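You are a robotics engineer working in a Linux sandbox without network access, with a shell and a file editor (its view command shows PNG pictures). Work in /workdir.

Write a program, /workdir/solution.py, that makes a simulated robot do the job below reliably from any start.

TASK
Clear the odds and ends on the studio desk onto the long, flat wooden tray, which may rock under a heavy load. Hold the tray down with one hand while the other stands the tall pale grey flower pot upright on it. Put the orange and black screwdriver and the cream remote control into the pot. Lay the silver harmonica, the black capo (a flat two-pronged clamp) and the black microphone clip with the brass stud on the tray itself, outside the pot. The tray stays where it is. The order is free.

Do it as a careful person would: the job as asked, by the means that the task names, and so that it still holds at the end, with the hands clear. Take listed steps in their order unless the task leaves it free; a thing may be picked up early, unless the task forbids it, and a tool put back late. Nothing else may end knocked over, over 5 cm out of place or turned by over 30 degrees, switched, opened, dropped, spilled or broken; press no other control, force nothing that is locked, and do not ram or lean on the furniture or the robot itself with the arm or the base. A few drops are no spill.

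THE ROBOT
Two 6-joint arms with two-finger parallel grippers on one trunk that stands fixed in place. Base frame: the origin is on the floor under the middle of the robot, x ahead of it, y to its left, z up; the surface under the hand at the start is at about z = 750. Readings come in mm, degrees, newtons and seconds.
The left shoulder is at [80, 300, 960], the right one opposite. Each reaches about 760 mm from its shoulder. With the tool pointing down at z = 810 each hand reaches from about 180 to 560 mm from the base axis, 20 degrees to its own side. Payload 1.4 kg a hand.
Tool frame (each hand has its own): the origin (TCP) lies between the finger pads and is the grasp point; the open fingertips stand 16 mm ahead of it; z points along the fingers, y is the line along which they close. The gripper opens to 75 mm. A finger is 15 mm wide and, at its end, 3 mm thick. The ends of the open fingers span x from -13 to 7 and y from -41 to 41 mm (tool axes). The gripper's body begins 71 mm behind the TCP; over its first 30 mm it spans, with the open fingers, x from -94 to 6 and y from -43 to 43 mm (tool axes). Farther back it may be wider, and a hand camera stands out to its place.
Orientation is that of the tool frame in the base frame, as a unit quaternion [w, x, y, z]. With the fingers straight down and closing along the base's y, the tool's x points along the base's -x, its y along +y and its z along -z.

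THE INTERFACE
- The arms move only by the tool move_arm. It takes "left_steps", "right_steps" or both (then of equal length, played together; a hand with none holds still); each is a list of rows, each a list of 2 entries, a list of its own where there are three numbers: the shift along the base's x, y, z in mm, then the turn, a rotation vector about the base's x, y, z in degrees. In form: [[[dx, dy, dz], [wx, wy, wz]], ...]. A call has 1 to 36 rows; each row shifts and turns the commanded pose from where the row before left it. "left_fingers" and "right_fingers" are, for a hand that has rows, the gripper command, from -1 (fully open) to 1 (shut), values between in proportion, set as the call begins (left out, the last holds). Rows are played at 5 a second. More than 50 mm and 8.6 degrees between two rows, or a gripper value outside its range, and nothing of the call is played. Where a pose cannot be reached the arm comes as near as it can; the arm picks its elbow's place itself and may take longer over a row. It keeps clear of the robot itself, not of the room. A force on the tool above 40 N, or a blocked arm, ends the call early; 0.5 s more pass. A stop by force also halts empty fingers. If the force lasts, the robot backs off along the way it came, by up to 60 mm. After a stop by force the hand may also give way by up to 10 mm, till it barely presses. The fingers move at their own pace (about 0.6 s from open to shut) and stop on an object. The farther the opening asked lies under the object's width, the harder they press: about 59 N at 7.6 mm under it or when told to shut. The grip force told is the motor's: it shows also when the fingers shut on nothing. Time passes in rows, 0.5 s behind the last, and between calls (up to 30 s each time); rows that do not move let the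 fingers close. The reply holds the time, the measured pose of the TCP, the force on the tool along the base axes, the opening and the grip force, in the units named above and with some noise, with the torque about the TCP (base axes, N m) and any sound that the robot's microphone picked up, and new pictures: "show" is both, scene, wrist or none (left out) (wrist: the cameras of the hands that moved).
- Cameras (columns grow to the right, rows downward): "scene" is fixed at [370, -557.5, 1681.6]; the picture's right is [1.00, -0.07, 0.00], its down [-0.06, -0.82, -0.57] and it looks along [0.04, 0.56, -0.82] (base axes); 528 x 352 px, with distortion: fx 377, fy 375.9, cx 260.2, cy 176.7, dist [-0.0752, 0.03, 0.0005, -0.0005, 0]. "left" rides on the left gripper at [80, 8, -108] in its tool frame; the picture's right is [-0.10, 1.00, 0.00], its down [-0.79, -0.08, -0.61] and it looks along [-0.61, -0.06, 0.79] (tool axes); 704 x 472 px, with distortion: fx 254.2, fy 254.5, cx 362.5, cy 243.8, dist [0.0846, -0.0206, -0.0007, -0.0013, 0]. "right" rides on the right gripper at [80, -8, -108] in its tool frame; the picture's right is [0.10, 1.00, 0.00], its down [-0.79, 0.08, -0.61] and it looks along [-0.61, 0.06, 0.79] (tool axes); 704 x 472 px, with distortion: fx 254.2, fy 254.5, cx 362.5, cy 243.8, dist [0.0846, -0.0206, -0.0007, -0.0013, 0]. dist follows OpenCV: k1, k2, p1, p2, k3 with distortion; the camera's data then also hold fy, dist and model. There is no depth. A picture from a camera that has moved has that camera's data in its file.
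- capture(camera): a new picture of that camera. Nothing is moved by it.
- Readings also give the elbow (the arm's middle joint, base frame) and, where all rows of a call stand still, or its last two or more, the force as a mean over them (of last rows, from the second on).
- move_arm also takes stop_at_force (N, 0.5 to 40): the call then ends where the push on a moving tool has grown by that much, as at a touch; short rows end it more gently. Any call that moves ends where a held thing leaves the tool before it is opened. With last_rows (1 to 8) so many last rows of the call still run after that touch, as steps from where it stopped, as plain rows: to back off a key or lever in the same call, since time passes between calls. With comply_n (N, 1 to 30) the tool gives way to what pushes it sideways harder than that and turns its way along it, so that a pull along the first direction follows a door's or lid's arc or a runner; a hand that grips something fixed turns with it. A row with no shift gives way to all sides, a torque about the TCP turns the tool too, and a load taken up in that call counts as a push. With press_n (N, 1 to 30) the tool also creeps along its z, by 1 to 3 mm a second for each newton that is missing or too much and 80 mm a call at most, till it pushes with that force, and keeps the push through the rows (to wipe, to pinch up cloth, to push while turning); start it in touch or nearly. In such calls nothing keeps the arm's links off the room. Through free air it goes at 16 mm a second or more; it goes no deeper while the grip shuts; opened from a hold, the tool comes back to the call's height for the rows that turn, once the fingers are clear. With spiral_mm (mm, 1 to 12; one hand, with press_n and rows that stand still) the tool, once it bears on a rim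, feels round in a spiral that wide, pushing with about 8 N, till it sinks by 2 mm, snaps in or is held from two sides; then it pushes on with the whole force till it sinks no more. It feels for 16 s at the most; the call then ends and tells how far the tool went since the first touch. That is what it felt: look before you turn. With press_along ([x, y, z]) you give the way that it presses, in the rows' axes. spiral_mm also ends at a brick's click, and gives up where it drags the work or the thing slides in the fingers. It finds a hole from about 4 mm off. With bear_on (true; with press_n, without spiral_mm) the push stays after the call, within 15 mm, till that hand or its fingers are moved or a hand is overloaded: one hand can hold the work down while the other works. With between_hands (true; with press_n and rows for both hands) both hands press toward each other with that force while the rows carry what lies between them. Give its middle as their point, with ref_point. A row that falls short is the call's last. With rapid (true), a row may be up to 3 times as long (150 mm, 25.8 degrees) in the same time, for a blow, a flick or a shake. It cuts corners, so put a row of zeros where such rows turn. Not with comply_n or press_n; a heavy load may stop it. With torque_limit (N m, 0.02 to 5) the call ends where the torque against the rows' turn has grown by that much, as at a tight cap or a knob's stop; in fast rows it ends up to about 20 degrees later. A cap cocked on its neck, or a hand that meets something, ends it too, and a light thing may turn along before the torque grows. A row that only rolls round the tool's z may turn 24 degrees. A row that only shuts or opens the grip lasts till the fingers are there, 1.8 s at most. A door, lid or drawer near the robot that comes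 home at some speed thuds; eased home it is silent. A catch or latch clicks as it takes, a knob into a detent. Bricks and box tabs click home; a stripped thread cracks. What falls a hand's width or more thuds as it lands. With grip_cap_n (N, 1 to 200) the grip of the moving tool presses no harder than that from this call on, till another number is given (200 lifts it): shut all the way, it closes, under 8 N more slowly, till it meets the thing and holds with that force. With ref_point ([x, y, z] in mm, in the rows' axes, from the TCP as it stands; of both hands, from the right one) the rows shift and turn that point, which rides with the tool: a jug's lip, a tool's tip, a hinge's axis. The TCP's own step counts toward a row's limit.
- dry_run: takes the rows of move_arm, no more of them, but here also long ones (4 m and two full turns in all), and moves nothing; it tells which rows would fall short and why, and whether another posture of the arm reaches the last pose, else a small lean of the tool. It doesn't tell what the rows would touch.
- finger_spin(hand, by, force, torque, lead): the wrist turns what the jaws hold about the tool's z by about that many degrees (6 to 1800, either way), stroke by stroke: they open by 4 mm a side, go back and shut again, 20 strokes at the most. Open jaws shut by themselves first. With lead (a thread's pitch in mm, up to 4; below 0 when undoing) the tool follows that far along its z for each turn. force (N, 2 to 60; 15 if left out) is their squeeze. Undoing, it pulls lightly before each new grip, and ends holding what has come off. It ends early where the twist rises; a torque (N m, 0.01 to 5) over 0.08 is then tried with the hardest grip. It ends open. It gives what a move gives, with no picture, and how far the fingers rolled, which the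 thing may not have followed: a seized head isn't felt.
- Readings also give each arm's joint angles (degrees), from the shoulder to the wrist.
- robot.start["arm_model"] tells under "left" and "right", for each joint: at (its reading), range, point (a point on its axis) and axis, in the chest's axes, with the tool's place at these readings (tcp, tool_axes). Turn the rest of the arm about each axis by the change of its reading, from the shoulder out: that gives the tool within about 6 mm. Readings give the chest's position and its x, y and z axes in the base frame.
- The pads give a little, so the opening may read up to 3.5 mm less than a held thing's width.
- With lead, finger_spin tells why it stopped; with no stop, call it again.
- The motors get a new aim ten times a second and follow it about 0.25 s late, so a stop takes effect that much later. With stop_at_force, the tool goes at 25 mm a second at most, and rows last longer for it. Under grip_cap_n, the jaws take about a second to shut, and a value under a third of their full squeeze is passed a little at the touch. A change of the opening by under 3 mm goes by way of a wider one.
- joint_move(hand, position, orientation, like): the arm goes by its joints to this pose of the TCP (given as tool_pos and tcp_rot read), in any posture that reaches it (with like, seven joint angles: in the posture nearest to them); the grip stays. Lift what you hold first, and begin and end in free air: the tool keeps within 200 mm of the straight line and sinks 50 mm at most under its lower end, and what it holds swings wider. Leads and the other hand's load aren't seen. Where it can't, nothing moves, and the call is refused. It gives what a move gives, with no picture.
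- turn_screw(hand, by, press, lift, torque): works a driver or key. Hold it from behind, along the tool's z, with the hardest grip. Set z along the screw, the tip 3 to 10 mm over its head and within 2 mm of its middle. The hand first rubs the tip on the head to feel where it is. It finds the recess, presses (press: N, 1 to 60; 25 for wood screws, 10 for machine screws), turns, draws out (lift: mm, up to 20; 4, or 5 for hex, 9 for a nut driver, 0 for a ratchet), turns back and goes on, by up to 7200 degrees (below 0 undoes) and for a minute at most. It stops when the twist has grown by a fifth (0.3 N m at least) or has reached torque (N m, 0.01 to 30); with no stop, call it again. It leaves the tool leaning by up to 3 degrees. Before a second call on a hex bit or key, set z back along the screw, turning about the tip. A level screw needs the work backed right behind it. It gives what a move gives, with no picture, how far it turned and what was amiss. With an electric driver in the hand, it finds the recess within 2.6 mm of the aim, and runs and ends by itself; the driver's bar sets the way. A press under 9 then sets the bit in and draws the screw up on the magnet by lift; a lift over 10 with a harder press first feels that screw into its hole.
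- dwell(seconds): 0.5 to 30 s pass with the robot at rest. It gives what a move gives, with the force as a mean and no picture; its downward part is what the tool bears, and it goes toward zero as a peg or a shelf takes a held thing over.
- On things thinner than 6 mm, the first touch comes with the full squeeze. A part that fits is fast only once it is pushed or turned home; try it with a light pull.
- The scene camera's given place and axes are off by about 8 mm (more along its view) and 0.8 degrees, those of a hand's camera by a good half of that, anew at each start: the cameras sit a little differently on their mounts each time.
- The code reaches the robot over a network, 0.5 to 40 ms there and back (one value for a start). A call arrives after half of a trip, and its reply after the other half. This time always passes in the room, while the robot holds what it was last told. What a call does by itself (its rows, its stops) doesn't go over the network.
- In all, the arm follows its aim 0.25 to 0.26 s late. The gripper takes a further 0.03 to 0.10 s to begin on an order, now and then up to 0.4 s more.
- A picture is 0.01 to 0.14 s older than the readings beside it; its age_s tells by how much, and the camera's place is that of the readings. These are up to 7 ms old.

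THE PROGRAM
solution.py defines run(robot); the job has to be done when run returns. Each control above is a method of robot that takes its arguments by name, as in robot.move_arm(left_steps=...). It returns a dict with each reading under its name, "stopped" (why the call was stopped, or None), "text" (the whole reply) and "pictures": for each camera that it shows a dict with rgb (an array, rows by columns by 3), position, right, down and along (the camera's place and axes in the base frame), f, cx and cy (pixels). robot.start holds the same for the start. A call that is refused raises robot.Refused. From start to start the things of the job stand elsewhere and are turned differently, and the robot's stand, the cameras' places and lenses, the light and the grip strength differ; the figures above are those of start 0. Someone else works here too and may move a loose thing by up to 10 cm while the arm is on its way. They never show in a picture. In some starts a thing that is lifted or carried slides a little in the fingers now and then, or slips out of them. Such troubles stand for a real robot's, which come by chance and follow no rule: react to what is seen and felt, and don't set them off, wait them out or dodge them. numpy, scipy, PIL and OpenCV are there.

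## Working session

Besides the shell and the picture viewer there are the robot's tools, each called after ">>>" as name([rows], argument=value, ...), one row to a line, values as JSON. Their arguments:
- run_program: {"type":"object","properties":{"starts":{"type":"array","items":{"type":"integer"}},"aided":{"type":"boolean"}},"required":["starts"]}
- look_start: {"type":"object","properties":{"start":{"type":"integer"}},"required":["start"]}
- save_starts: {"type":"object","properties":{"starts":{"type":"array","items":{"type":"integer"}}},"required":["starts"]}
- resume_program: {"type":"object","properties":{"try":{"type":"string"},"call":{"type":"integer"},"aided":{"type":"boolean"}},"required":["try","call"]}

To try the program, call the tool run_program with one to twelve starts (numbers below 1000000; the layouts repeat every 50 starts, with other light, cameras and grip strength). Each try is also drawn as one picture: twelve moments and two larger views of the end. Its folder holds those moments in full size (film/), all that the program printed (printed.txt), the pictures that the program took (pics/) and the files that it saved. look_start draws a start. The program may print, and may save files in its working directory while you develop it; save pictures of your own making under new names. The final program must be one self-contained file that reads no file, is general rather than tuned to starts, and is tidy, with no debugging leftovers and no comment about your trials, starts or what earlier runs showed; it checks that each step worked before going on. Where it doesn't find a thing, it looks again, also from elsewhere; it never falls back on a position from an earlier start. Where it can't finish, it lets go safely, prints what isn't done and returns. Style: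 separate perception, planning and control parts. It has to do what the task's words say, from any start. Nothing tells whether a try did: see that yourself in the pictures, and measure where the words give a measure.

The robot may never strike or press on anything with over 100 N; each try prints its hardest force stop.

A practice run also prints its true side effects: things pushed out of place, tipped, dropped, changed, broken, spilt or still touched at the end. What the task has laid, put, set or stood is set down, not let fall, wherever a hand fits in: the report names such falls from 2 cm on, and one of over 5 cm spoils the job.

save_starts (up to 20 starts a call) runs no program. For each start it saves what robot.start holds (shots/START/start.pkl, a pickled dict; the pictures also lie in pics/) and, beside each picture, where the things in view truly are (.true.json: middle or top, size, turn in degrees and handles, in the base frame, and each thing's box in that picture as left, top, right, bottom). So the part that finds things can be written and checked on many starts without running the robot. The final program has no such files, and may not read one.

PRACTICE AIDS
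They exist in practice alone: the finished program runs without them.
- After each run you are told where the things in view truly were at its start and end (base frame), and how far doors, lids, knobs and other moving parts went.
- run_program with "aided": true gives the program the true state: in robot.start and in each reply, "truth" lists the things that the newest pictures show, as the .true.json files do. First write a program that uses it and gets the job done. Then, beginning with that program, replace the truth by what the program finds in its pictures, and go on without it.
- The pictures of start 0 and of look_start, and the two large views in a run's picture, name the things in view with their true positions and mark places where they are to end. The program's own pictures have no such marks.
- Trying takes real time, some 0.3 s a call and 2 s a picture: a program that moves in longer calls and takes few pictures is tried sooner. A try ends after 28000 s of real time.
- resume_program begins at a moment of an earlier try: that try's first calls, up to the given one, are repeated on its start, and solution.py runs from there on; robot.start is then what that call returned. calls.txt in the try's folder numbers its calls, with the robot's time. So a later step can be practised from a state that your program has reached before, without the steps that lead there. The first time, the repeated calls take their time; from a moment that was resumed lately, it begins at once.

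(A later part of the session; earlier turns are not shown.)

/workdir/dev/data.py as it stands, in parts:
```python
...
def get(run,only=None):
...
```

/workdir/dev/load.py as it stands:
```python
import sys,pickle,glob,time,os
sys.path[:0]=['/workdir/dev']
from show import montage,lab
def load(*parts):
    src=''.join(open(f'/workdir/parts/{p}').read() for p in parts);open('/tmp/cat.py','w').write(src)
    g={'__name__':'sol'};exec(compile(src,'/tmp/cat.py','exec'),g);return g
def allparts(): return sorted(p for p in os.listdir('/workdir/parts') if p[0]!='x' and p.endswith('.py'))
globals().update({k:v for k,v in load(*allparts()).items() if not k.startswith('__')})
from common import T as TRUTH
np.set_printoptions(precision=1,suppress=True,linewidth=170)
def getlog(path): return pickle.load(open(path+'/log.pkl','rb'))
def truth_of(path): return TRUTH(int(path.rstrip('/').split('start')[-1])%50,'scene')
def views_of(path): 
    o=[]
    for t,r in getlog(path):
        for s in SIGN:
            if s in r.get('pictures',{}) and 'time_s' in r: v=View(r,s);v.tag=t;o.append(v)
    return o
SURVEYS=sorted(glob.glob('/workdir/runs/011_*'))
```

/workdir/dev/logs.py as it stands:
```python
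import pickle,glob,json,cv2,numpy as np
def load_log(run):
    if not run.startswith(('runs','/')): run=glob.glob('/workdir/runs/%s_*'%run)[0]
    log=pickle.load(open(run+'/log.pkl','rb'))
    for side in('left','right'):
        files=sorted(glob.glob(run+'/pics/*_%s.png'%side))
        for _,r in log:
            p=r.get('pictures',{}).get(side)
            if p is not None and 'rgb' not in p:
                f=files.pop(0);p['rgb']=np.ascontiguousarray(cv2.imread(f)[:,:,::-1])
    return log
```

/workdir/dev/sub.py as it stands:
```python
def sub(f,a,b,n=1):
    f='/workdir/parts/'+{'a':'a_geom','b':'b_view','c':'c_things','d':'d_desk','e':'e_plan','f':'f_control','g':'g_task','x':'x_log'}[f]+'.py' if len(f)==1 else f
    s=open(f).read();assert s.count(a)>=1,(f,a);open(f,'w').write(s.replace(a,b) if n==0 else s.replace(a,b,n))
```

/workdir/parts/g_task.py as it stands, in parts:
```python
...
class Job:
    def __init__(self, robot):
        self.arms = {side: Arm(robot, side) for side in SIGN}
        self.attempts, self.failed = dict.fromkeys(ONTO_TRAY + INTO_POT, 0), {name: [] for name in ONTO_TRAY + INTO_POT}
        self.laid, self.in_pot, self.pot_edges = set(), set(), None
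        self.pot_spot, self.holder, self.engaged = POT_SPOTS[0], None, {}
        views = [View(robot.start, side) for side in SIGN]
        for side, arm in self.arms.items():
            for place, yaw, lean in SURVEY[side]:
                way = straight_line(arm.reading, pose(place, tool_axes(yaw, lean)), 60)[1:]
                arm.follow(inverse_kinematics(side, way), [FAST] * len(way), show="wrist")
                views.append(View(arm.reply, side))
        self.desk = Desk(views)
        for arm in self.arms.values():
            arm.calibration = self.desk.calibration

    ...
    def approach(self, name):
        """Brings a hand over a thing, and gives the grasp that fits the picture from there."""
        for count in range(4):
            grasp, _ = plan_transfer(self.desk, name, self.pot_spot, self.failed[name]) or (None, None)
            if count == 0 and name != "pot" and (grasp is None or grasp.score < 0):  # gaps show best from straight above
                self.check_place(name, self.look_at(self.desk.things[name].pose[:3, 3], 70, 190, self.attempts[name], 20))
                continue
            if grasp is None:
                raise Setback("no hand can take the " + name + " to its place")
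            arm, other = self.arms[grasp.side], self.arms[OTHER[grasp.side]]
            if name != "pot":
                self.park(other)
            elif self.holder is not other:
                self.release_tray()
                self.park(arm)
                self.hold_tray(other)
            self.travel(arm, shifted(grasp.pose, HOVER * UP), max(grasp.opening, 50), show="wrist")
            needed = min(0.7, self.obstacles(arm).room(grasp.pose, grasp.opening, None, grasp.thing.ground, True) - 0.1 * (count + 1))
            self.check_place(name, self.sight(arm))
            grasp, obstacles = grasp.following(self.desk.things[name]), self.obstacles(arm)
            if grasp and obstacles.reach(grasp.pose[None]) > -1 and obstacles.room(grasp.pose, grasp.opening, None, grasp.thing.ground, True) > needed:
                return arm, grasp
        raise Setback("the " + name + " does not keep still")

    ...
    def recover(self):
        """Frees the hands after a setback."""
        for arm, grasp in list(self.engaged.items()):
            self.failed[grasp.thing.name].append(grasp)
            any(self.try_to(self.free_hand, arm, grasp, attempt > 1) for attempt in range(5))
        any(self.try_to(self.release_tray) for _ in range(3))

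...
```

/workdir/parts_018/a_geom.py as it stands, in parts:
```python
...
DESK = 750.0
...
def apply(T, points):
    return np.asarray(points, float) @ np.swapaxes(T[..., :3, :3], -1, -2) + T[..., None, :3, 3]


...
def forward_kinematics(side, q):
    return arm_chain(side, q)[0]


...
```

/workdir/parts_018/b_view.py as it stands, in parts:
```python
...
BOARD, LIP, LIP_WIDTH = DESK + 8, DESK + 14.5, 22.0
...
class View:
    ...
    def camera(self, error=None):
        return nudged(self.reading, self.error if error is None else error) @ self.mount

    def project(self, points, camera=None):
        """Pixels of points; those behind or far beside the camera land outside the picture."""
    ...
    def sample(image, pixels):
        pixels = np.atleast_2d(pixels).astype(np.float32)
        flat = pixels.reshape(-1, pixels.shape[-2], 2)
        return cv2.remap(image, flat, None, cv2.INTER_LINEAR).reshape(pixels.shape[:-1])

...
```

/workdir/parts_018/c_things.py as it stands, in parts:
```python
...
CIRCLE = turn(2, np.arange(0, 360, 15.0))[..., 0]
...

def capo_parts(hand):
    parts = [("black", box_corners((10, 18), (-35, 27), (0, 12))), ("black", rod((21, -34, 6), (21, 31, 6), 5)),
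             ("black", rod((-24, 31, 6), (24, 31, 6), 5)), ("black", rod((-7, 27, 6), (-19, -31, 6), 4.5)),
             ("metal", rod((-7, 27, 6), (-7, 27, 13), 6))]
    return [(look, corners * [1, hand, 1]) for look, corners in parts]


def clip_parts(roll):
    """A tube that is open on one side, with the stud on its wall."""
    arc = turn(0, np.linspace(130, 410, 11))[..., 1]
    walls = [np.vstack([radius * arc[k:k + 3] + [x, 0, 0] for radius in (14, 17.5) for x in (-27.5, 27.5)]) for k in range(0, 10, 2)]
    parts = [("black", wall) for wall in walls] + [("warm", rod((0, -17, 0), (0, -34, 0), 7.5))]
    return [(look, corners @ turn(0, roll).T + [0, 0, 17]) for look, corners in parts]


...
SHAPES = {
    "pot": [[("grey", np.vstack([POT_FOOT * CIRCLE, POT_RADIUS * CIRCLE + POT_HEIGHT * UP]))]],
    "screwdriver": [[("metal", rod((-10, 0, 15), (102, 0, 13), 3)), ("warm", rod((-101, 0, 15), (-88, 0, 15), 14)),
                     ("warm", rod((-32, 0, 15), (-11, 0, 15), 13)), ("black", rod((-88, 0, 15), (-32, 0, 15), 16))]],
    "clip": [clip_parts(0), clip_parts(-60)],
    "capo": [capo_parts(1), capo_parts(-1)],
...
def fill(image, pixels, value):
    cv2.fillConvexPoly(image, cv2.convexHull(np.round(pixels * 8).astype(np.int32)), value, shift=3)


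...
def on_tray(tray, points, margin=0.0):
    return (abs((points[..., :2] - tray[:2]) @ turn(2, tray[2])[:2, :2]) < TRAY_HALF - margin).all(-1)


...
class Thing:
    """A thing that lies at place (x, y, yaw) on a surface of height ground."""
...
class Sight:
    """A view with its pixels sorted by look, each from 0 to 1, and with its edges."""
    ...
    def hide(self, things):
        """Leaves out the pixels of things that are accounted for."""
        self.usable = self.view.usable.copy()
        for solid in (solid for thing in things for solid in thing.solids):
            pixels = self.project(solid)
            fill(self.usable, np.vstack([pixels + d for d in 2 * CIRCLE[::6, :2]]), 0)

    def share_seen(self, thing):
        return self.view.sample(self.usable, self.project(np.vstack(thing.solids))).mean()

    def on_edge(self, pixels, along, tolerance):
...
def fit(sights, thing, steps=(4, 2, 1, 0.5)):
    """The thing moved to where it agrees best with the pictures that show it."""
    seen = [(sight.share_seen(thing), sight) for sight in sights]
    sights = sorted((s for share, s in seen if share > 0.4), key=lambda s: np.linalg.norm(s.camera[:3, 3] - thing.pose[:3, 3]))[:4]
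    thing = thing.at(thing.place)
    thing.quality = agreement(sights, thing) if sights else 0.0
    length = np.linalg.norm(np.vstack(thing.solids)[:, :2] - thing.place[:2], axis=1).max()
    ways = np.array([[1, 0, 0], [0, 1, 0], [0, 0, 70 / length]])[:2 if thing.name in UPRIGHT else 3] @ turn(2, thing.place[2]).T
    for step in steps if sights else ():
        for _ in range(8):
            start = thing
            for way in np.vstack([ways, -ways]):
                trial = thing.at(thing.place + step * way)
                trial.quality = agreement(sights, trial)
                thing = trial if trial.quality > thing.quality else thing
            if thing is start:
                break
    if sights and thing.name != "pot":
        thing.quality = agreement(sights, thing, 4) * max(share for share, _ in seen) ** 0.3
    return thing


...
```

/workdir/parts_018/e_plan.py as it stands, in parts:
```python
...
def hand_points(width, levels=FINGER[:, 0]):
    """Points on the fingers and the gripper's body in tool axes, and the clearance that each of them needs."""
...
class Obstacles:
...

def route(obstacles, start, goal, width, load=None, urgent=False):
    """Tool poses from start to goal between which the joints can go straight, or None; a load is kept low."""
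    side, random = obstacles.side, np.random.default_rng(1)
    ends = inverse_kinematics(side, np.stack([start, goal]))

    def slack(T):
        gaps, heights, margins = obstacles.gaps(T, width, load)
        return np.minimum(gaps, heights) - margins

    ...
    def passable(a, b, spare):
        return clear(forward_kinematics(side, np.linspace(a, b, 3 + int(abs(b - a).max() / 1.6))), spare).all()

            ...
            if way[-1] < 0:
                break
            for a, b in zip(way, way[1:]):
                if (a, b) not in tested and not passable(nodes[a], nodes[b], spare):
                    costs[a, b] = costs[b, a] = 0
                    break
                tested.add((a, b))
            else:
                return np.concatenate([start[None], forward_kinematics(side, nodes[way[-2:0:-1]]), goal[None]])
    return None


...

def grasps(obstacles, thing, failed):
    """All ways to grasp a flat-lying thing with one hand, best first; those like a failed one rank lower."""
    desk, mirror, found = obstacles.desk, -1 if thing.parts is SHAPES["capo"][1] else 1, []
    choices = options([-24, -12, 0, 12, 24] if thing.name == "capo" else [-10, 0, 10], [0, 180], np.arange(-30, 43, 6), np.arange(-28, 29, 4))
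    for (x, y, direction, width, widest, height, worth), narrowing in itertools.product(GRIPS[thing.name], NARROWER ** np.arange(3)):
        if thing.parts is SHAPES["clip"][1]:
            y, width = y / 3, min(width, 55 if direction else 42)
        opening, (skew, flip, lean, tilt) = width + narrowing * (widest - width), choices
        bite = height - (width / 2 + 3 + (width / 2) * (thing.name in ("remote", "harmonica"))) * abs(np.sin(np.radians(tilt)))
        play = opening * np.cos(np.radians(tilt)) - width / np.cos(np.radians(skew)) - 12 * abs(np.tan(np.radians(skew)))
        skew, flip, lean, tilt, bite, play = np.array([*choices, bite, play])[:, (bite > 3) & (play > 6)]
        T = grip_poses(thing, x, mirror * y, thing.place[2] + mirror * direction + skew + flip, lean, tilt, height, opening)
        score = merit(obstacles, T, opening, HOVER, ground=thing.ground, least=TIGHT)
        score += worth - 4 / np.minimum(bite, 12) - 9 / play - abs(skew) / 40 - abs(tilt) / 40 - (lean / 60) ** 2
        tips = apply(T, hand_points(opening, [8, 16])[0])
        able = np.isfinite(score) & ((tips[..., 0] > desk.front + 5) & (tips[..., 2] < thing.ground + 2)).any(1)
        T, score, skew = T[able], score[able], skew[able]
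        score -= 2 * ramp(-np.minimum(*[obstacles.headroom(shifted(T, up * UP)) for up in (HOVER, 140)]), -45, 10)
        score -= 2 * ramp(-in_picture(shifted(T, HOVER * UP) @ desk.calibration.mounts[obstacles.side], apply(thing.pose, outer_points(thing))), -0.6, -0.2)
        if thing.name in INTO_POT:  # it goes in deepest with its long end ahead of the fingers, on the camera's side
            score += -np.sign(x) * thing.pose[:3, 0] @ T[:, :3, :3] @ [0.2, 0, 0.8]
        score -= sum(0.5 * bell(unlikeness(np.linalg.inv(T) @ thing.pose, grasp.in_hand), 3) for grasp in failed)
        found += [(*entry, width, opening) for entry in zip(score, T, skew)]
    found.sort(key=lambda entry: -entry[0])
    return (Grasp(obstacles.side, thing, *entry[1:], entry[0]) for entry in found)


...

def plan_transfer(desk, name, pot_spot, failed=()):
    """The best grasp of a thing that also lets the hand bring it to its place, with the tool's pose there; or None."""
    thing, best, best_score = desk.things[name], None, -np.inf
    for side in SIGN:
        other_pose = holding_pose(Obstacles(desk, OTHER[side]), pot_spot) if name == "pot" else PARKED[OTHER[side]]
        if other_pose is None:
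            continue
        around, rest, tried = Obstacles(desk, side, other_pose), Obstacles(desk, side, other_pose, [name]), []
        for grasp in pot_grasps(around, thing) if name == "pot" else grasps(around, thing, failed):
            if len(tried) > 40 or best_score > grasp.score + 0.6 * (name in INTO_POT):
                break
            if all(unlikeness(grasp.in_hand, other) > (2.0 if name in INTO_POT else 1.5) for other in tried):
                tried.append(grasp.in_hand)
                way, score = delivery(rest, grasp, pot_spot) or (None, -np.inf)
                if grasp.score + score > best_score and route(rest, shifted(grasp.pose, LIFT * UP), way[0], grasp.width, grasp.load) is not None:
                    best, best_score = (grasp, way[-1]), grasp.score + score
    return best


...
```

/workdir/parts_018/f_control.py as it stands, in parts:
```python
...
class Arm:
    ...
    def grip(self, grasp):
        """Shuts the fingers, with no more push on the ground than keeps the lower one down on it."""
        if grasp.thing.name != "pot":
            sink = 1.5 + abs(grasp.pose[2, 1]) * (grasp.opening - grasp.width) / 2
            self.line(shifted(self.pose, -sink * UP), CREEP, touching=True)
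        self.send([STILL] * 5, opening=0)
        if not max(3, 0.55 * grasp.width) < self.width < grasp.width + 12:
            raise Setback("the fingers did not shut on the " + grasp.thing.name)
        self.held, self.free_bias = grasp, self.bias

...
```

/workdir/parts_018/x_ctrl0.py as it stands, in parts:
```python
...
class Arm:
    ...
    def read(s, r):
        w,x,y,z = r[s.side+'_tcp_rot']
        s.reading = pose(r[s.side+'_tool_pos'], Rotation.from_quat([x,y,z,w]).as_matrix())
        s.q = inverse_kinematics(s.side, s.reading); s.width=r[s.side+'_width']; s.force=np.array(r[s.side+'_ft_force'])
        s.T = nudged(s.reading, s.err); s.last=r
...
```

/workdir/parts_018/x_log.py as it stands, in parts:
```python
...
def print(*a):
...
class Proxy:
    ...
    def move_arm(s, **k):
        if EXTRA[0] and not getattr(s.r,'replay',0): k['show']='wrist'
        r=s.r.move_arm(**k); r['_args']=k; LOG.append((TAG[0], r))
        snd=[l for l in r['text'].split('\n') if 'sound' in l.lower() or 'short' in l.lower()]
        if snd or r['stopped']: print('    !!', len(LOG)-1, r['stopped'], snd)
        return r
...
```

View /workdir/pics/v.png

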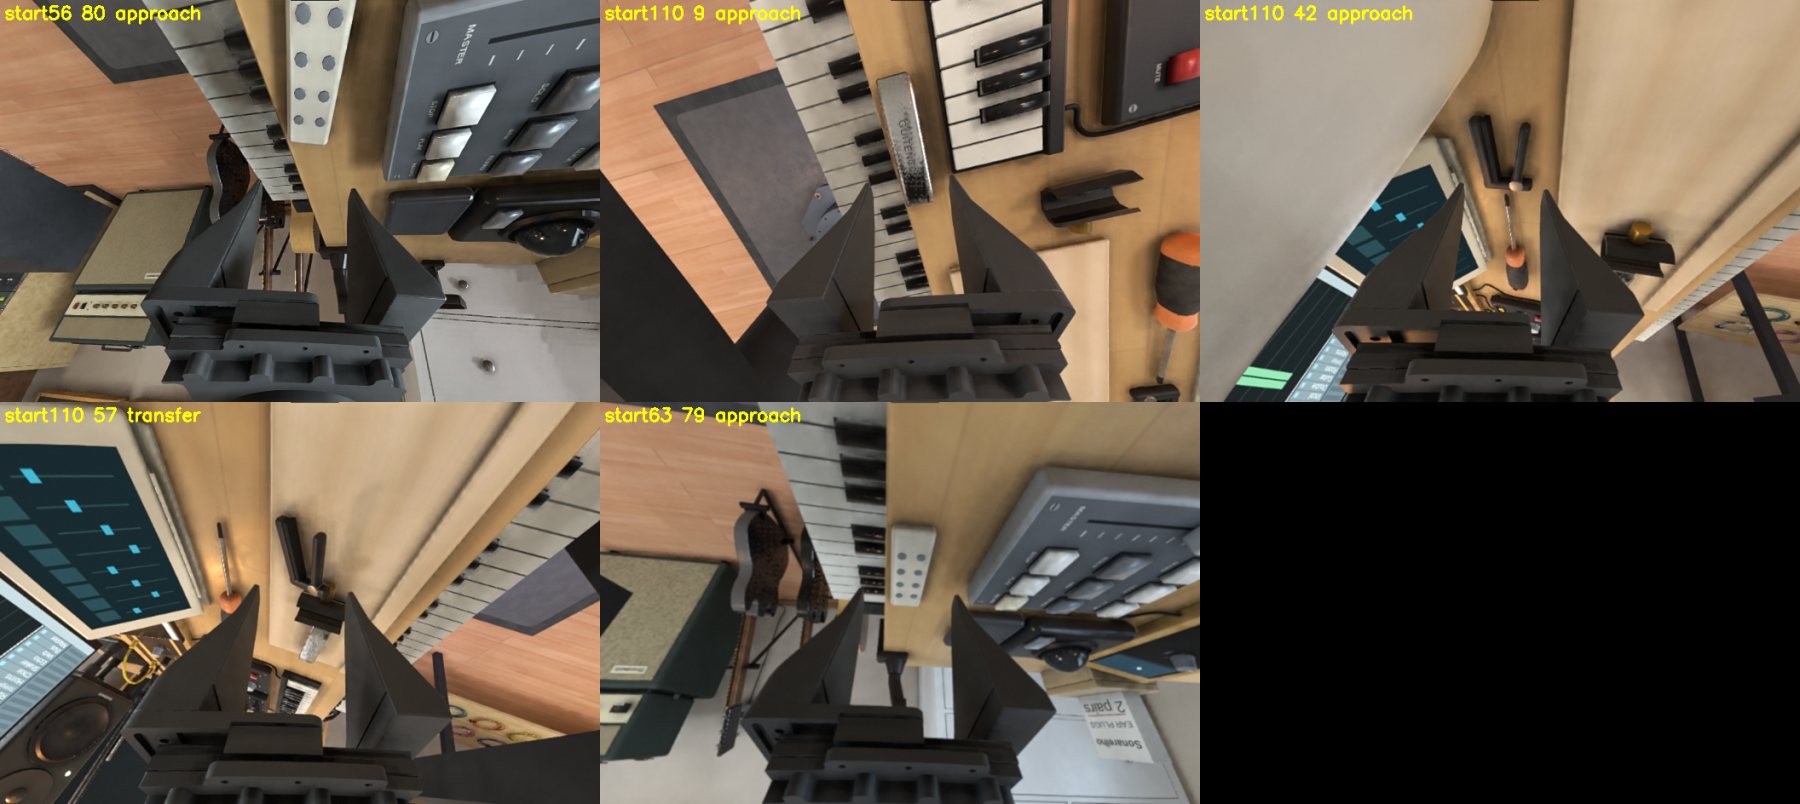

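```bash
cd /workdir/dev; export OMP_NUM_THREADS=1 OPENBLAS_NUM_THREADS=1; python - <<'E'
from data import *
C,V=get('018_start56',lambda k,i,t:i==80);v=V[0];s=Sight(v,C.tray,C.scene[3]);pot=Thing('pot',SHAPES['pot'][0],[471,-166,0],BOARD);r=Thing('remote',SHAPES['remote'][0],[387,-353,73],DESK)
print(s.share_seen(r));s.hide([pot]);print(s.share_seen(r),s.usable.mean(),v.usable.mean())
E
for r in 52 57 62; do grep -n -B7 -A12 "^Setback" ../runs/018_start$r/debug.txt | sed 's/  */ /g; s/ b \[.*//; s/ own .*//; s/the commanded pose.*//' | cut -c1-120; echo; done
```

```text
0.5
0.0 0.0 0.7546797
72- 60 approach r t159 [538 -59 975 y24 l42 t0] e [-1. -0.1 0.7 0.1 -0.4 -0. ] w 51.9
73- find pot [ 572.9 -121.1 0. ] q0.70 v0 pic 60
74- 61 pick_up r t162 [544 -58 955 y24 l42 t0] e [ 1. 0.2 2.8 0.1 -0.3 -0.3] w 51.9
75- 62 pick_up r t164 [545 -59 916 y24 l42 t0] e [ 2.1 -0.7 1.3 0.1 -0.1 -0. ] w 51.9
76- grip 9.3 of 9
77- 64 pick_up r t170 [547 -62 952 y25 l41 t0] e [ 1.3 -1.7 -10.2 -0.1 0.5 0.3] w 9.2
78- !! 66 stopped in row 9 (right hand): the held thing left the tool; 
79:Setback: stopped in row 9 (right hand): the held thing left the tool; 
80- 67 recover r t174 [502 -31 1020 y31 l51 t-1] e [ 1. 1. 4.4 0.2 -0.3 -0.1] w 0.0
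81- 69 recover r t177 [505 -30 1082 y31 l51 t-2] e [ 3.3 0.4 1.2 -0.1 0.1 -0.1] w 52.1
82- 70 release_tray l t180 [454 190 812 y0 l-8 t0] e [ -1.4 1.4 -22. 0. 0.8 0.1] w 0.0
83- 71 release_tray l t181 [455 189 833 y0 l-9 t0] e [ 0.2 -0.4 0.7 0.1 0.2 0. ] w 0.0
84- 72 park l t184 [312 330 904 y0 l5 t0] e [ 2. 0.1 4.6 0.3 -0.4 0.1] w 0.0
85- 73 seek r t186 [512 -150 1013 y10 l29 t-4] e [ 2.4 1.3 -1.7 0.1 0.6 0.3] w 75.0
86- find pot [535.9 -83.5 0. ] q0.77 v0 pic 73
87-plan pot -110.0 right 1.8 w9 o52 skew0 [553 -150 915 y14 l42 t0] 1.0s
88- 74 park r t192 [229 -300 915 y0 l3 t0] e [-6. -0.5 -4.8 -0.3 1.5 -0.1] w 75.0
89- 75 hold_tray l t195 [458 191 838 y0 l-7 t0] e [ 2.3 1.9 5.5 -0.1 -0.6 0. ] w 0.0
90- 76 hold_tray l t197 [453 190 784 y0 l-8 t0] e [-2.5 1.4 -0.6 -0. 0.2 -0.1] w 0.0
91- 77 hold_tray l t199 [456 190 775 y0 l-7 t0] e [ 0.1 0.7 9.2 -0. -0.2 -0.1] w 0.0

114- 97 pick_up l t275 [578 115 779 y89 l-23 t-7] e [-2.4 -0.4 -4.5 0.3 0.5 0.1] w 58.1
115- 98 pick_up l t277 [577 117 773 y89 l-24 t-7] e [-2.8 1.1 8.7 -0.6 1. 0.3] w 58.5
116- touch 1.7
117- 99 pick_up l t279 [577 116 773 y89 l-25 t-6] e [-0.6 -0.4 3.2 -0.6 0.1 0.1] w 58.1
118- grip 32.7 of 32
119- 101 pick_up l t283 [575 119 808 y90 l-24 t-5] e [-1.3 1.3 -8.2 -0. 0.9 0.2] w 32.7
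120- !! 103 stopped in row 7 (left hand): the held thing left the tool; 
121:Setback: stopped in row 7 (left hand): the held thing left the tool; 
122- 104 recover l t292 [545 112 896 y62 l-19 t-19] e [ 1.2 0.3 0.1 0. -0.2 0.1] w 0.3
123- 106 recover l t296 [547 112 953 y62 l-19 t-20] e [ 2.7 0.2 -3.2 -0.1 -0.3 0.3] w 30.1
124- 107 park l t300 [311 330 900 y0 l5 t0] e [ 1.2 0.8 0.2 0.5 -0.1 0.5] w 30.1
125- 108 look_into_pot r t304 [469 -229 1032 y-98 l-19 t11] e [-0.4 0.8 -0.9 -0.5 -0.3 -0.3] w 75.0
126- find pot [ 471.6 -172.6 0. ] q0.68 v0 pic 108
127- contents 0.000 0.154
128- 109 look_into_pot r t308 [488 -206 1035 y-105 l-23 t6] e [ 1. 0.2 -0.5 0.3 0.5 -0.6] w 75.0
129- find pot [ 472.6 -170.7 0. ] q0.69 v0 pic 109
130- contents 0.000 0.165
131- 110 park r t314 [236 -299 923 y0 l4 t0] e [ 1.4 0.8 3.7 0.9 0.2 -0.4] w 75.0
132- 111 seek l t317 [513 74 932 y69 l-23 t-18] e [-0.3 3.3 -1.7 0.8 -0. -0. ] w 74.9
133- find screwdriver [606.1 57.6 266.4] q0.74 v0 pic 111

95- 80 pick_up r t216 [410 -373 804 y-65 l35 t0] e [-1. 0.3 -1. 0.1 0.1 0.2] w 59.8
96- 81 pick_up r t217 [410 -372 778 y-65 l35 t0] e [-0.8 1.2 -0.2 0.1 0.2 -0.1] w 59.8
97- 82 pick_up r t219 [410 -373 766 y-65 l35 t0] e [-0.6 0.3 6.6 -0. 0.4 0.1] w 59.7
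98- touch -0.5
99- 83 pick_up r t220 [410 -373 766 y-65 l36 t0] e [-0. 0.1 1.9 -0.2 -0. 0.1] w 59.9
100- grip 32.8 of 34
101- 85 pick_up r t224 [410 -373 812 y-65 l36 t0] e [ 0.4 0.4 -0.1 0.1 -0.1 0. ] w 12.5
102:Setback: the remote slipped out
103- !! 86 stopped in row 2 (right hand): the held thing left the tool; 
104:Setback: stopped in row 2 (right hand): the held thing left the tool; 
105- 87 recover r t226 [410 -373 811 y-64 l36 t0] e [-0. -0. 0. -0. 0. 0.] w 0.0
106- 89 recover r t230 [410 -374 872 y-64 l36 t0] e [ 0.5 -0.5 0.2 -0.1 -0.1 0. ] w 30.0
107- 90 look_into_pot r t233 [521 -171 1028 y-98 l-20 t11] e [-0. 0.5 0.1 -0.1 0.1 0.1] w 75.0
108- find pot [ 521.4 -114.4 0. ] q0.77 v0 pic 90
109- contents 0.000 0.005
110- 91 look_into_pot r t237 [540 -144 1030 y-104 l-23 t7] e [ 0.4 0.9 0.3 -0.1 0.1 0.3] w 75.0
111- find pot [ 522.1 -114.1 0. ] q0.79 v0 pic 91
112- contents 0.000 0.006
113- 93 seek r t263 [387 -475 877 y-111 l-30 t2] e [-0.2 -2.6 1.6 -0.4 -0.2 -0.1] w 75.0
114- find remote [ 424.4 -405.2 114.7] q0.91 v0 pic 93
115-plan remote -110.0 right 2.6 w34 o60 skew0 [405 -364 767 y114 l-29 t0] 13.2s
116- 95 approach r t285 [406 -362 827 y114 l-29 t0] e [ 0.5 1.6 0.1 0.4 -0.1 -0.2] w 60.2
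```

```bash
cd /workdir/dev; export OMP_NUM_THREADS=1 OPENBLAS_NUM_THREADS=1; python - <<'E'
from sub import sub
sub('c','''        for solid in (solid for thing in things for solid in thing.solids):
            pixels = self.project(solid)
            fill(self.usable, np.vstack([pixels + d for d in 2 * CIRCLE[::6, :2]]), 0)

    def share_seen(self, thing):
        return self.view.sample(self.usable, self.project(np.vstack(thing.solids))).mean()
''','''        for points in (along_edges(solid) for thing in things for solid in thing.solids):
            pixels = self.project(points[(points - self.camera[:3, 3]) @ self.camera[:3, 2] > 10])
            if len(pixels):
                fill(self.usable, np.vstack([pixels + d for d in 2 * CIRCLE[::6, :2]]), 0)

    def share_seen(self, thing):
        return self.view.sample(self.usable, self.project(np.vstack([along_edges(solid) for solid in thing.solids]))).mean()
''')
sub('c','''def capo_parts(hand):''','''def along_edges(corners):
    """Points on the lines from the first half of a part's corners to the second half."""
    return np.linspace(*np.split(corners, 2), 7).reshape(-1, 3)


def capo_parts(hand):''')
sub('c','for radius in (14, 17.5) for x in (-27.5, 27.5)])','for x in (-27.5, 27.5) for radius in (14, 17.5)])')
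sub('c','if share > 0.4)','if share > 0.3)')
sub('e','''        tips = apply(T, hand_points(opening, [8, 16])[0])
        able = np.isfinite(score) & ((tips[..., 0] > desk.front + 5) & (tips[..., 2] < thing.ground + 2)).any(1)
''','''        tips = apply(T, hand_points(opening, [8, 16])[0])  # one that hangs over an edge has to stay above it
        borne = on_tray(desk.tray, tips, 4) if thing.ground > DESK else tips[..., 0] > desk.front + 5
        able = np.isfinite(score) & (borne | (tips[..., 2] > thing.ground + 2.4)).all(1)
''')
sub('f','self.width < grasp.width + 12','self.width < grasp.width + 8')
sub('x',"not getattr(s.r,'replay',0)","getattr(s.r,'replay',0) is not True")
sub('e','''            else:
                return np.concatenate([start[None], forward_kinematics(side, nodes[way[-2:0:-1]]), goal[None]])
''','''            else:
                corners = pulled_taut(nodes[way[::-1]], lambda a, b: passable(a, b, spare))
                return np.concatenate([start[None], forward_kinematics(side, corners[1:-1]), goal[None]])
''')
sub('e','''def route(obstacles''','''def pulled_taut(corners, passable):
    """A way whose corners are drawn towards the straight line as far as it stays passable."""
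    for share, k in itertools.product((0.5, 0.5, 0.25), range(1, len(corners) - 1)):
        before, corner, after = corners[k - 1:k + 2]
        chord = np.linspace(before, after, 11)
        corner = corner + share * (chord[np.argmin(np.linalg.norm(chord - corner, axis=1))] - corner)
        if passable(before, corner) and passable(corner, after):
            corners[k] = corner
    return corners


def route(obstacles''')
sub('g','''            needed = min(0.7''','''            self.failed[name].append(grasp)
            needed = min(0.7''')
sub('g','''            self.failed[grasp.thing.name].append(grasp)
''','')
s=open('/workdir/parts/g_task.py').read().replace('self.failed','self.tried');open('/workdir/parts/g_task.py','w').write(s)
s=open('/workdir/parts/e_plan.py').read().replace('failed=()','tried=()').replace('thing, failed)','thing, tried)').replace('in failed)','in tried)').replace('like a failed one','like one tried before')
s=s.replace('around, rest, tried =','around, rest, weighed =').replace('len(tried) > 40','len(weighed) > 40').replace('for other in tried)','for other in weighed)').replace('tried.append(grasp.in_hand)','weighed.append(grasp.in_hand)')
open('/workdir/parts/e_plan.py','w').write(s)
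E
grep -n "pot_spot\|POT_SPOTS" ../parts/*.py cover.py snap.py gap*.py | cut -c1-170; timeout 500 python snap.py 018_start110,8,harmonica 018_start63,78,remote
```

```text
../parts/e_plan.py:289:def lay_pose(obstacles, grasp, pot_spot):
../parts/e_plan.py:295:    from_pot = abs(outline[..., 1] - pot_spot).min(1) - POT_RADIUS
../parts/e_plan.py:311:def holding_pose(obstacles, pot_spot):
../parts/e_plan.py:316:    score = merit(obstacles, T, 0, HOVER, ground=BOARD) + np.minimum(abs(y - pot_spot), 280) / 100 - abs(x) / 80 - abs(lean) / 40 - abs(yaw) / 150
../parts/e_plan.py:361:POT_SPOTS = (-110.0, -140.0, -60.0)  # along the tray, from its middle
../parts/e_plan.py:364:def delivery(obstacles, grasp, pot_spot):
../parts/e_plan.py:368:    T = (pot_pose if grasp.thing.name == "pot" else lay_pose)(obstacles, grasp, pot_spot)
../parts/e_plan.py:372:def plan_transfer(desk, name, pot_spot, tried=()):
../parts/e_plan.py:376:        other_pose = holding_pose(Obstacles(desk, OTHER[side]), pot_spot) if name == "pot" else PARKED[OTHER[side]]
../parts/e_plan.py:385:                way, score = delivery(rest, grasp, pot_spot) or (None, -np.inf)
../parts/e_plan.py:391:def sequence(desk, names, pot_spot):
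../parts/e_plan.py:395:        plan = plan_transfer(desk, name, pot_spot) if len(best) < len(names) else None
../parts/e_plan.py:399:            best = max(best, [name] + sequence(after, [n for n in names if n != name], pot_spot), key=len)
../parts/e_plan.py:403:def schedule(desk, names, pot_spot):
../parts/e_plan.py:405:    best = [], pot_spot
../parts/e_plan.py:406:    for spot in dict.fromkeys((pot_spot,) + POT_SPOTS * ("pot" in names)):
../parts/g_task.py:20:        self.pot_spot, self.holder, self.engaged = POT_SPOTS[0], None, {}
../parts/g_task.py:123:            grasp, _ = plan_transfer(self.desk, name, self.pot_spot, self.tried[name]) or (None, None)
../parts/g_task.py:163:        goal = holding_pose(Obstacles(self.desk, arm.side), self.pot_spot)
../parts/g_task.py:214:        way, _ = delivery(self.obstacles(arm), grasp, self.pot_spot) or (None, None)
../parts/g_task.py:285:        order, self.pot_spot = schedule(self.desk, for_tray, self.pot_spot)
cover.py:25:    for spot in POT_SPOTS if name=='pot' else POT_SPOTS[:1]:
018_start110,8,harmonica None 1.5s
   best None
   best None
018_start63,78,remote right 2.7 w34 o60 skew0 [370 -379 769 y-88 l24 t-4] 4.2s
   best None
   best right 2.7 w34 o60 skew0 [370 -379 769 y-88 l24 t-4]
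```

View /workdir/pics/v.png

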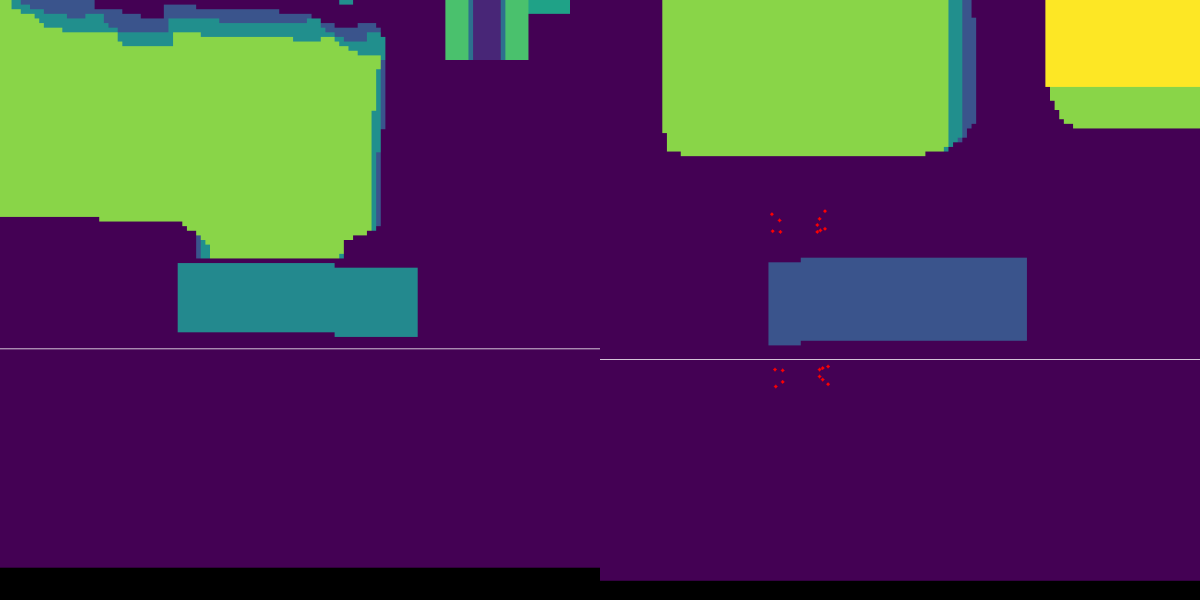

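```bash
cd /workdir && ls && wc -l parts/*.py && ls dev && cat dev/build.sh
```

```text
cache
dev
parts
parts_015
parts_017
parts_018
pics
runs
shots
solution.py
start0
   121 parts/a_geom.py
   354 parts/b_view.py
   280 parts/c_things.py
   121 parts/d_desk.py
   426 parts/e_plan.py
   148 parts/f_control.py
   311 parts/g_task.py
    40 parts/x_ctrl0.py
    42 parts/x_exp1.py
    27 parts/x_exp2.py
    14 parts/x_exp3.py
    73 parts/x_log.py
  1957 total
bench.py
brief.sh
build.sh
cache.py
common.py
cover.py
crops.py
csum.sh
data.py
e1.py
e2.py
edge0.py
edge1.py
edge2.py
edge3.py
fake.py
feat.py
fitg.py
fr.py
fshow.py
fsum.py
gap.py
gap2.py
gap3.py
gap4.py
harness.py
ik.py
inpot0.py
kin.py
lagq.py
load.py
logs.py
lst.py
m2.py
mont.py
old_mount.py
over.py
overs.py
r10.py
rebuild.py
replay.py
rim.py
rim0.py
sfm0.py
sfm1.py
show.py
snap.py
sub.py
surv.py
t1.py
t2.py
t3.py
t4.py
t5.py
t6.py
t7.py
tcal.py
tclose.py
tclut.py
tfing.py
tg.py
tips.py
tmount.py
tseq.py
tth.py
world.py
#!/bin/sh
cd /workdir; cat parts/[a-w]_*.py > solution.py; [ "$1" = final ] || cat parts/x_log.py >> solution.py; wc -l solution.py
```

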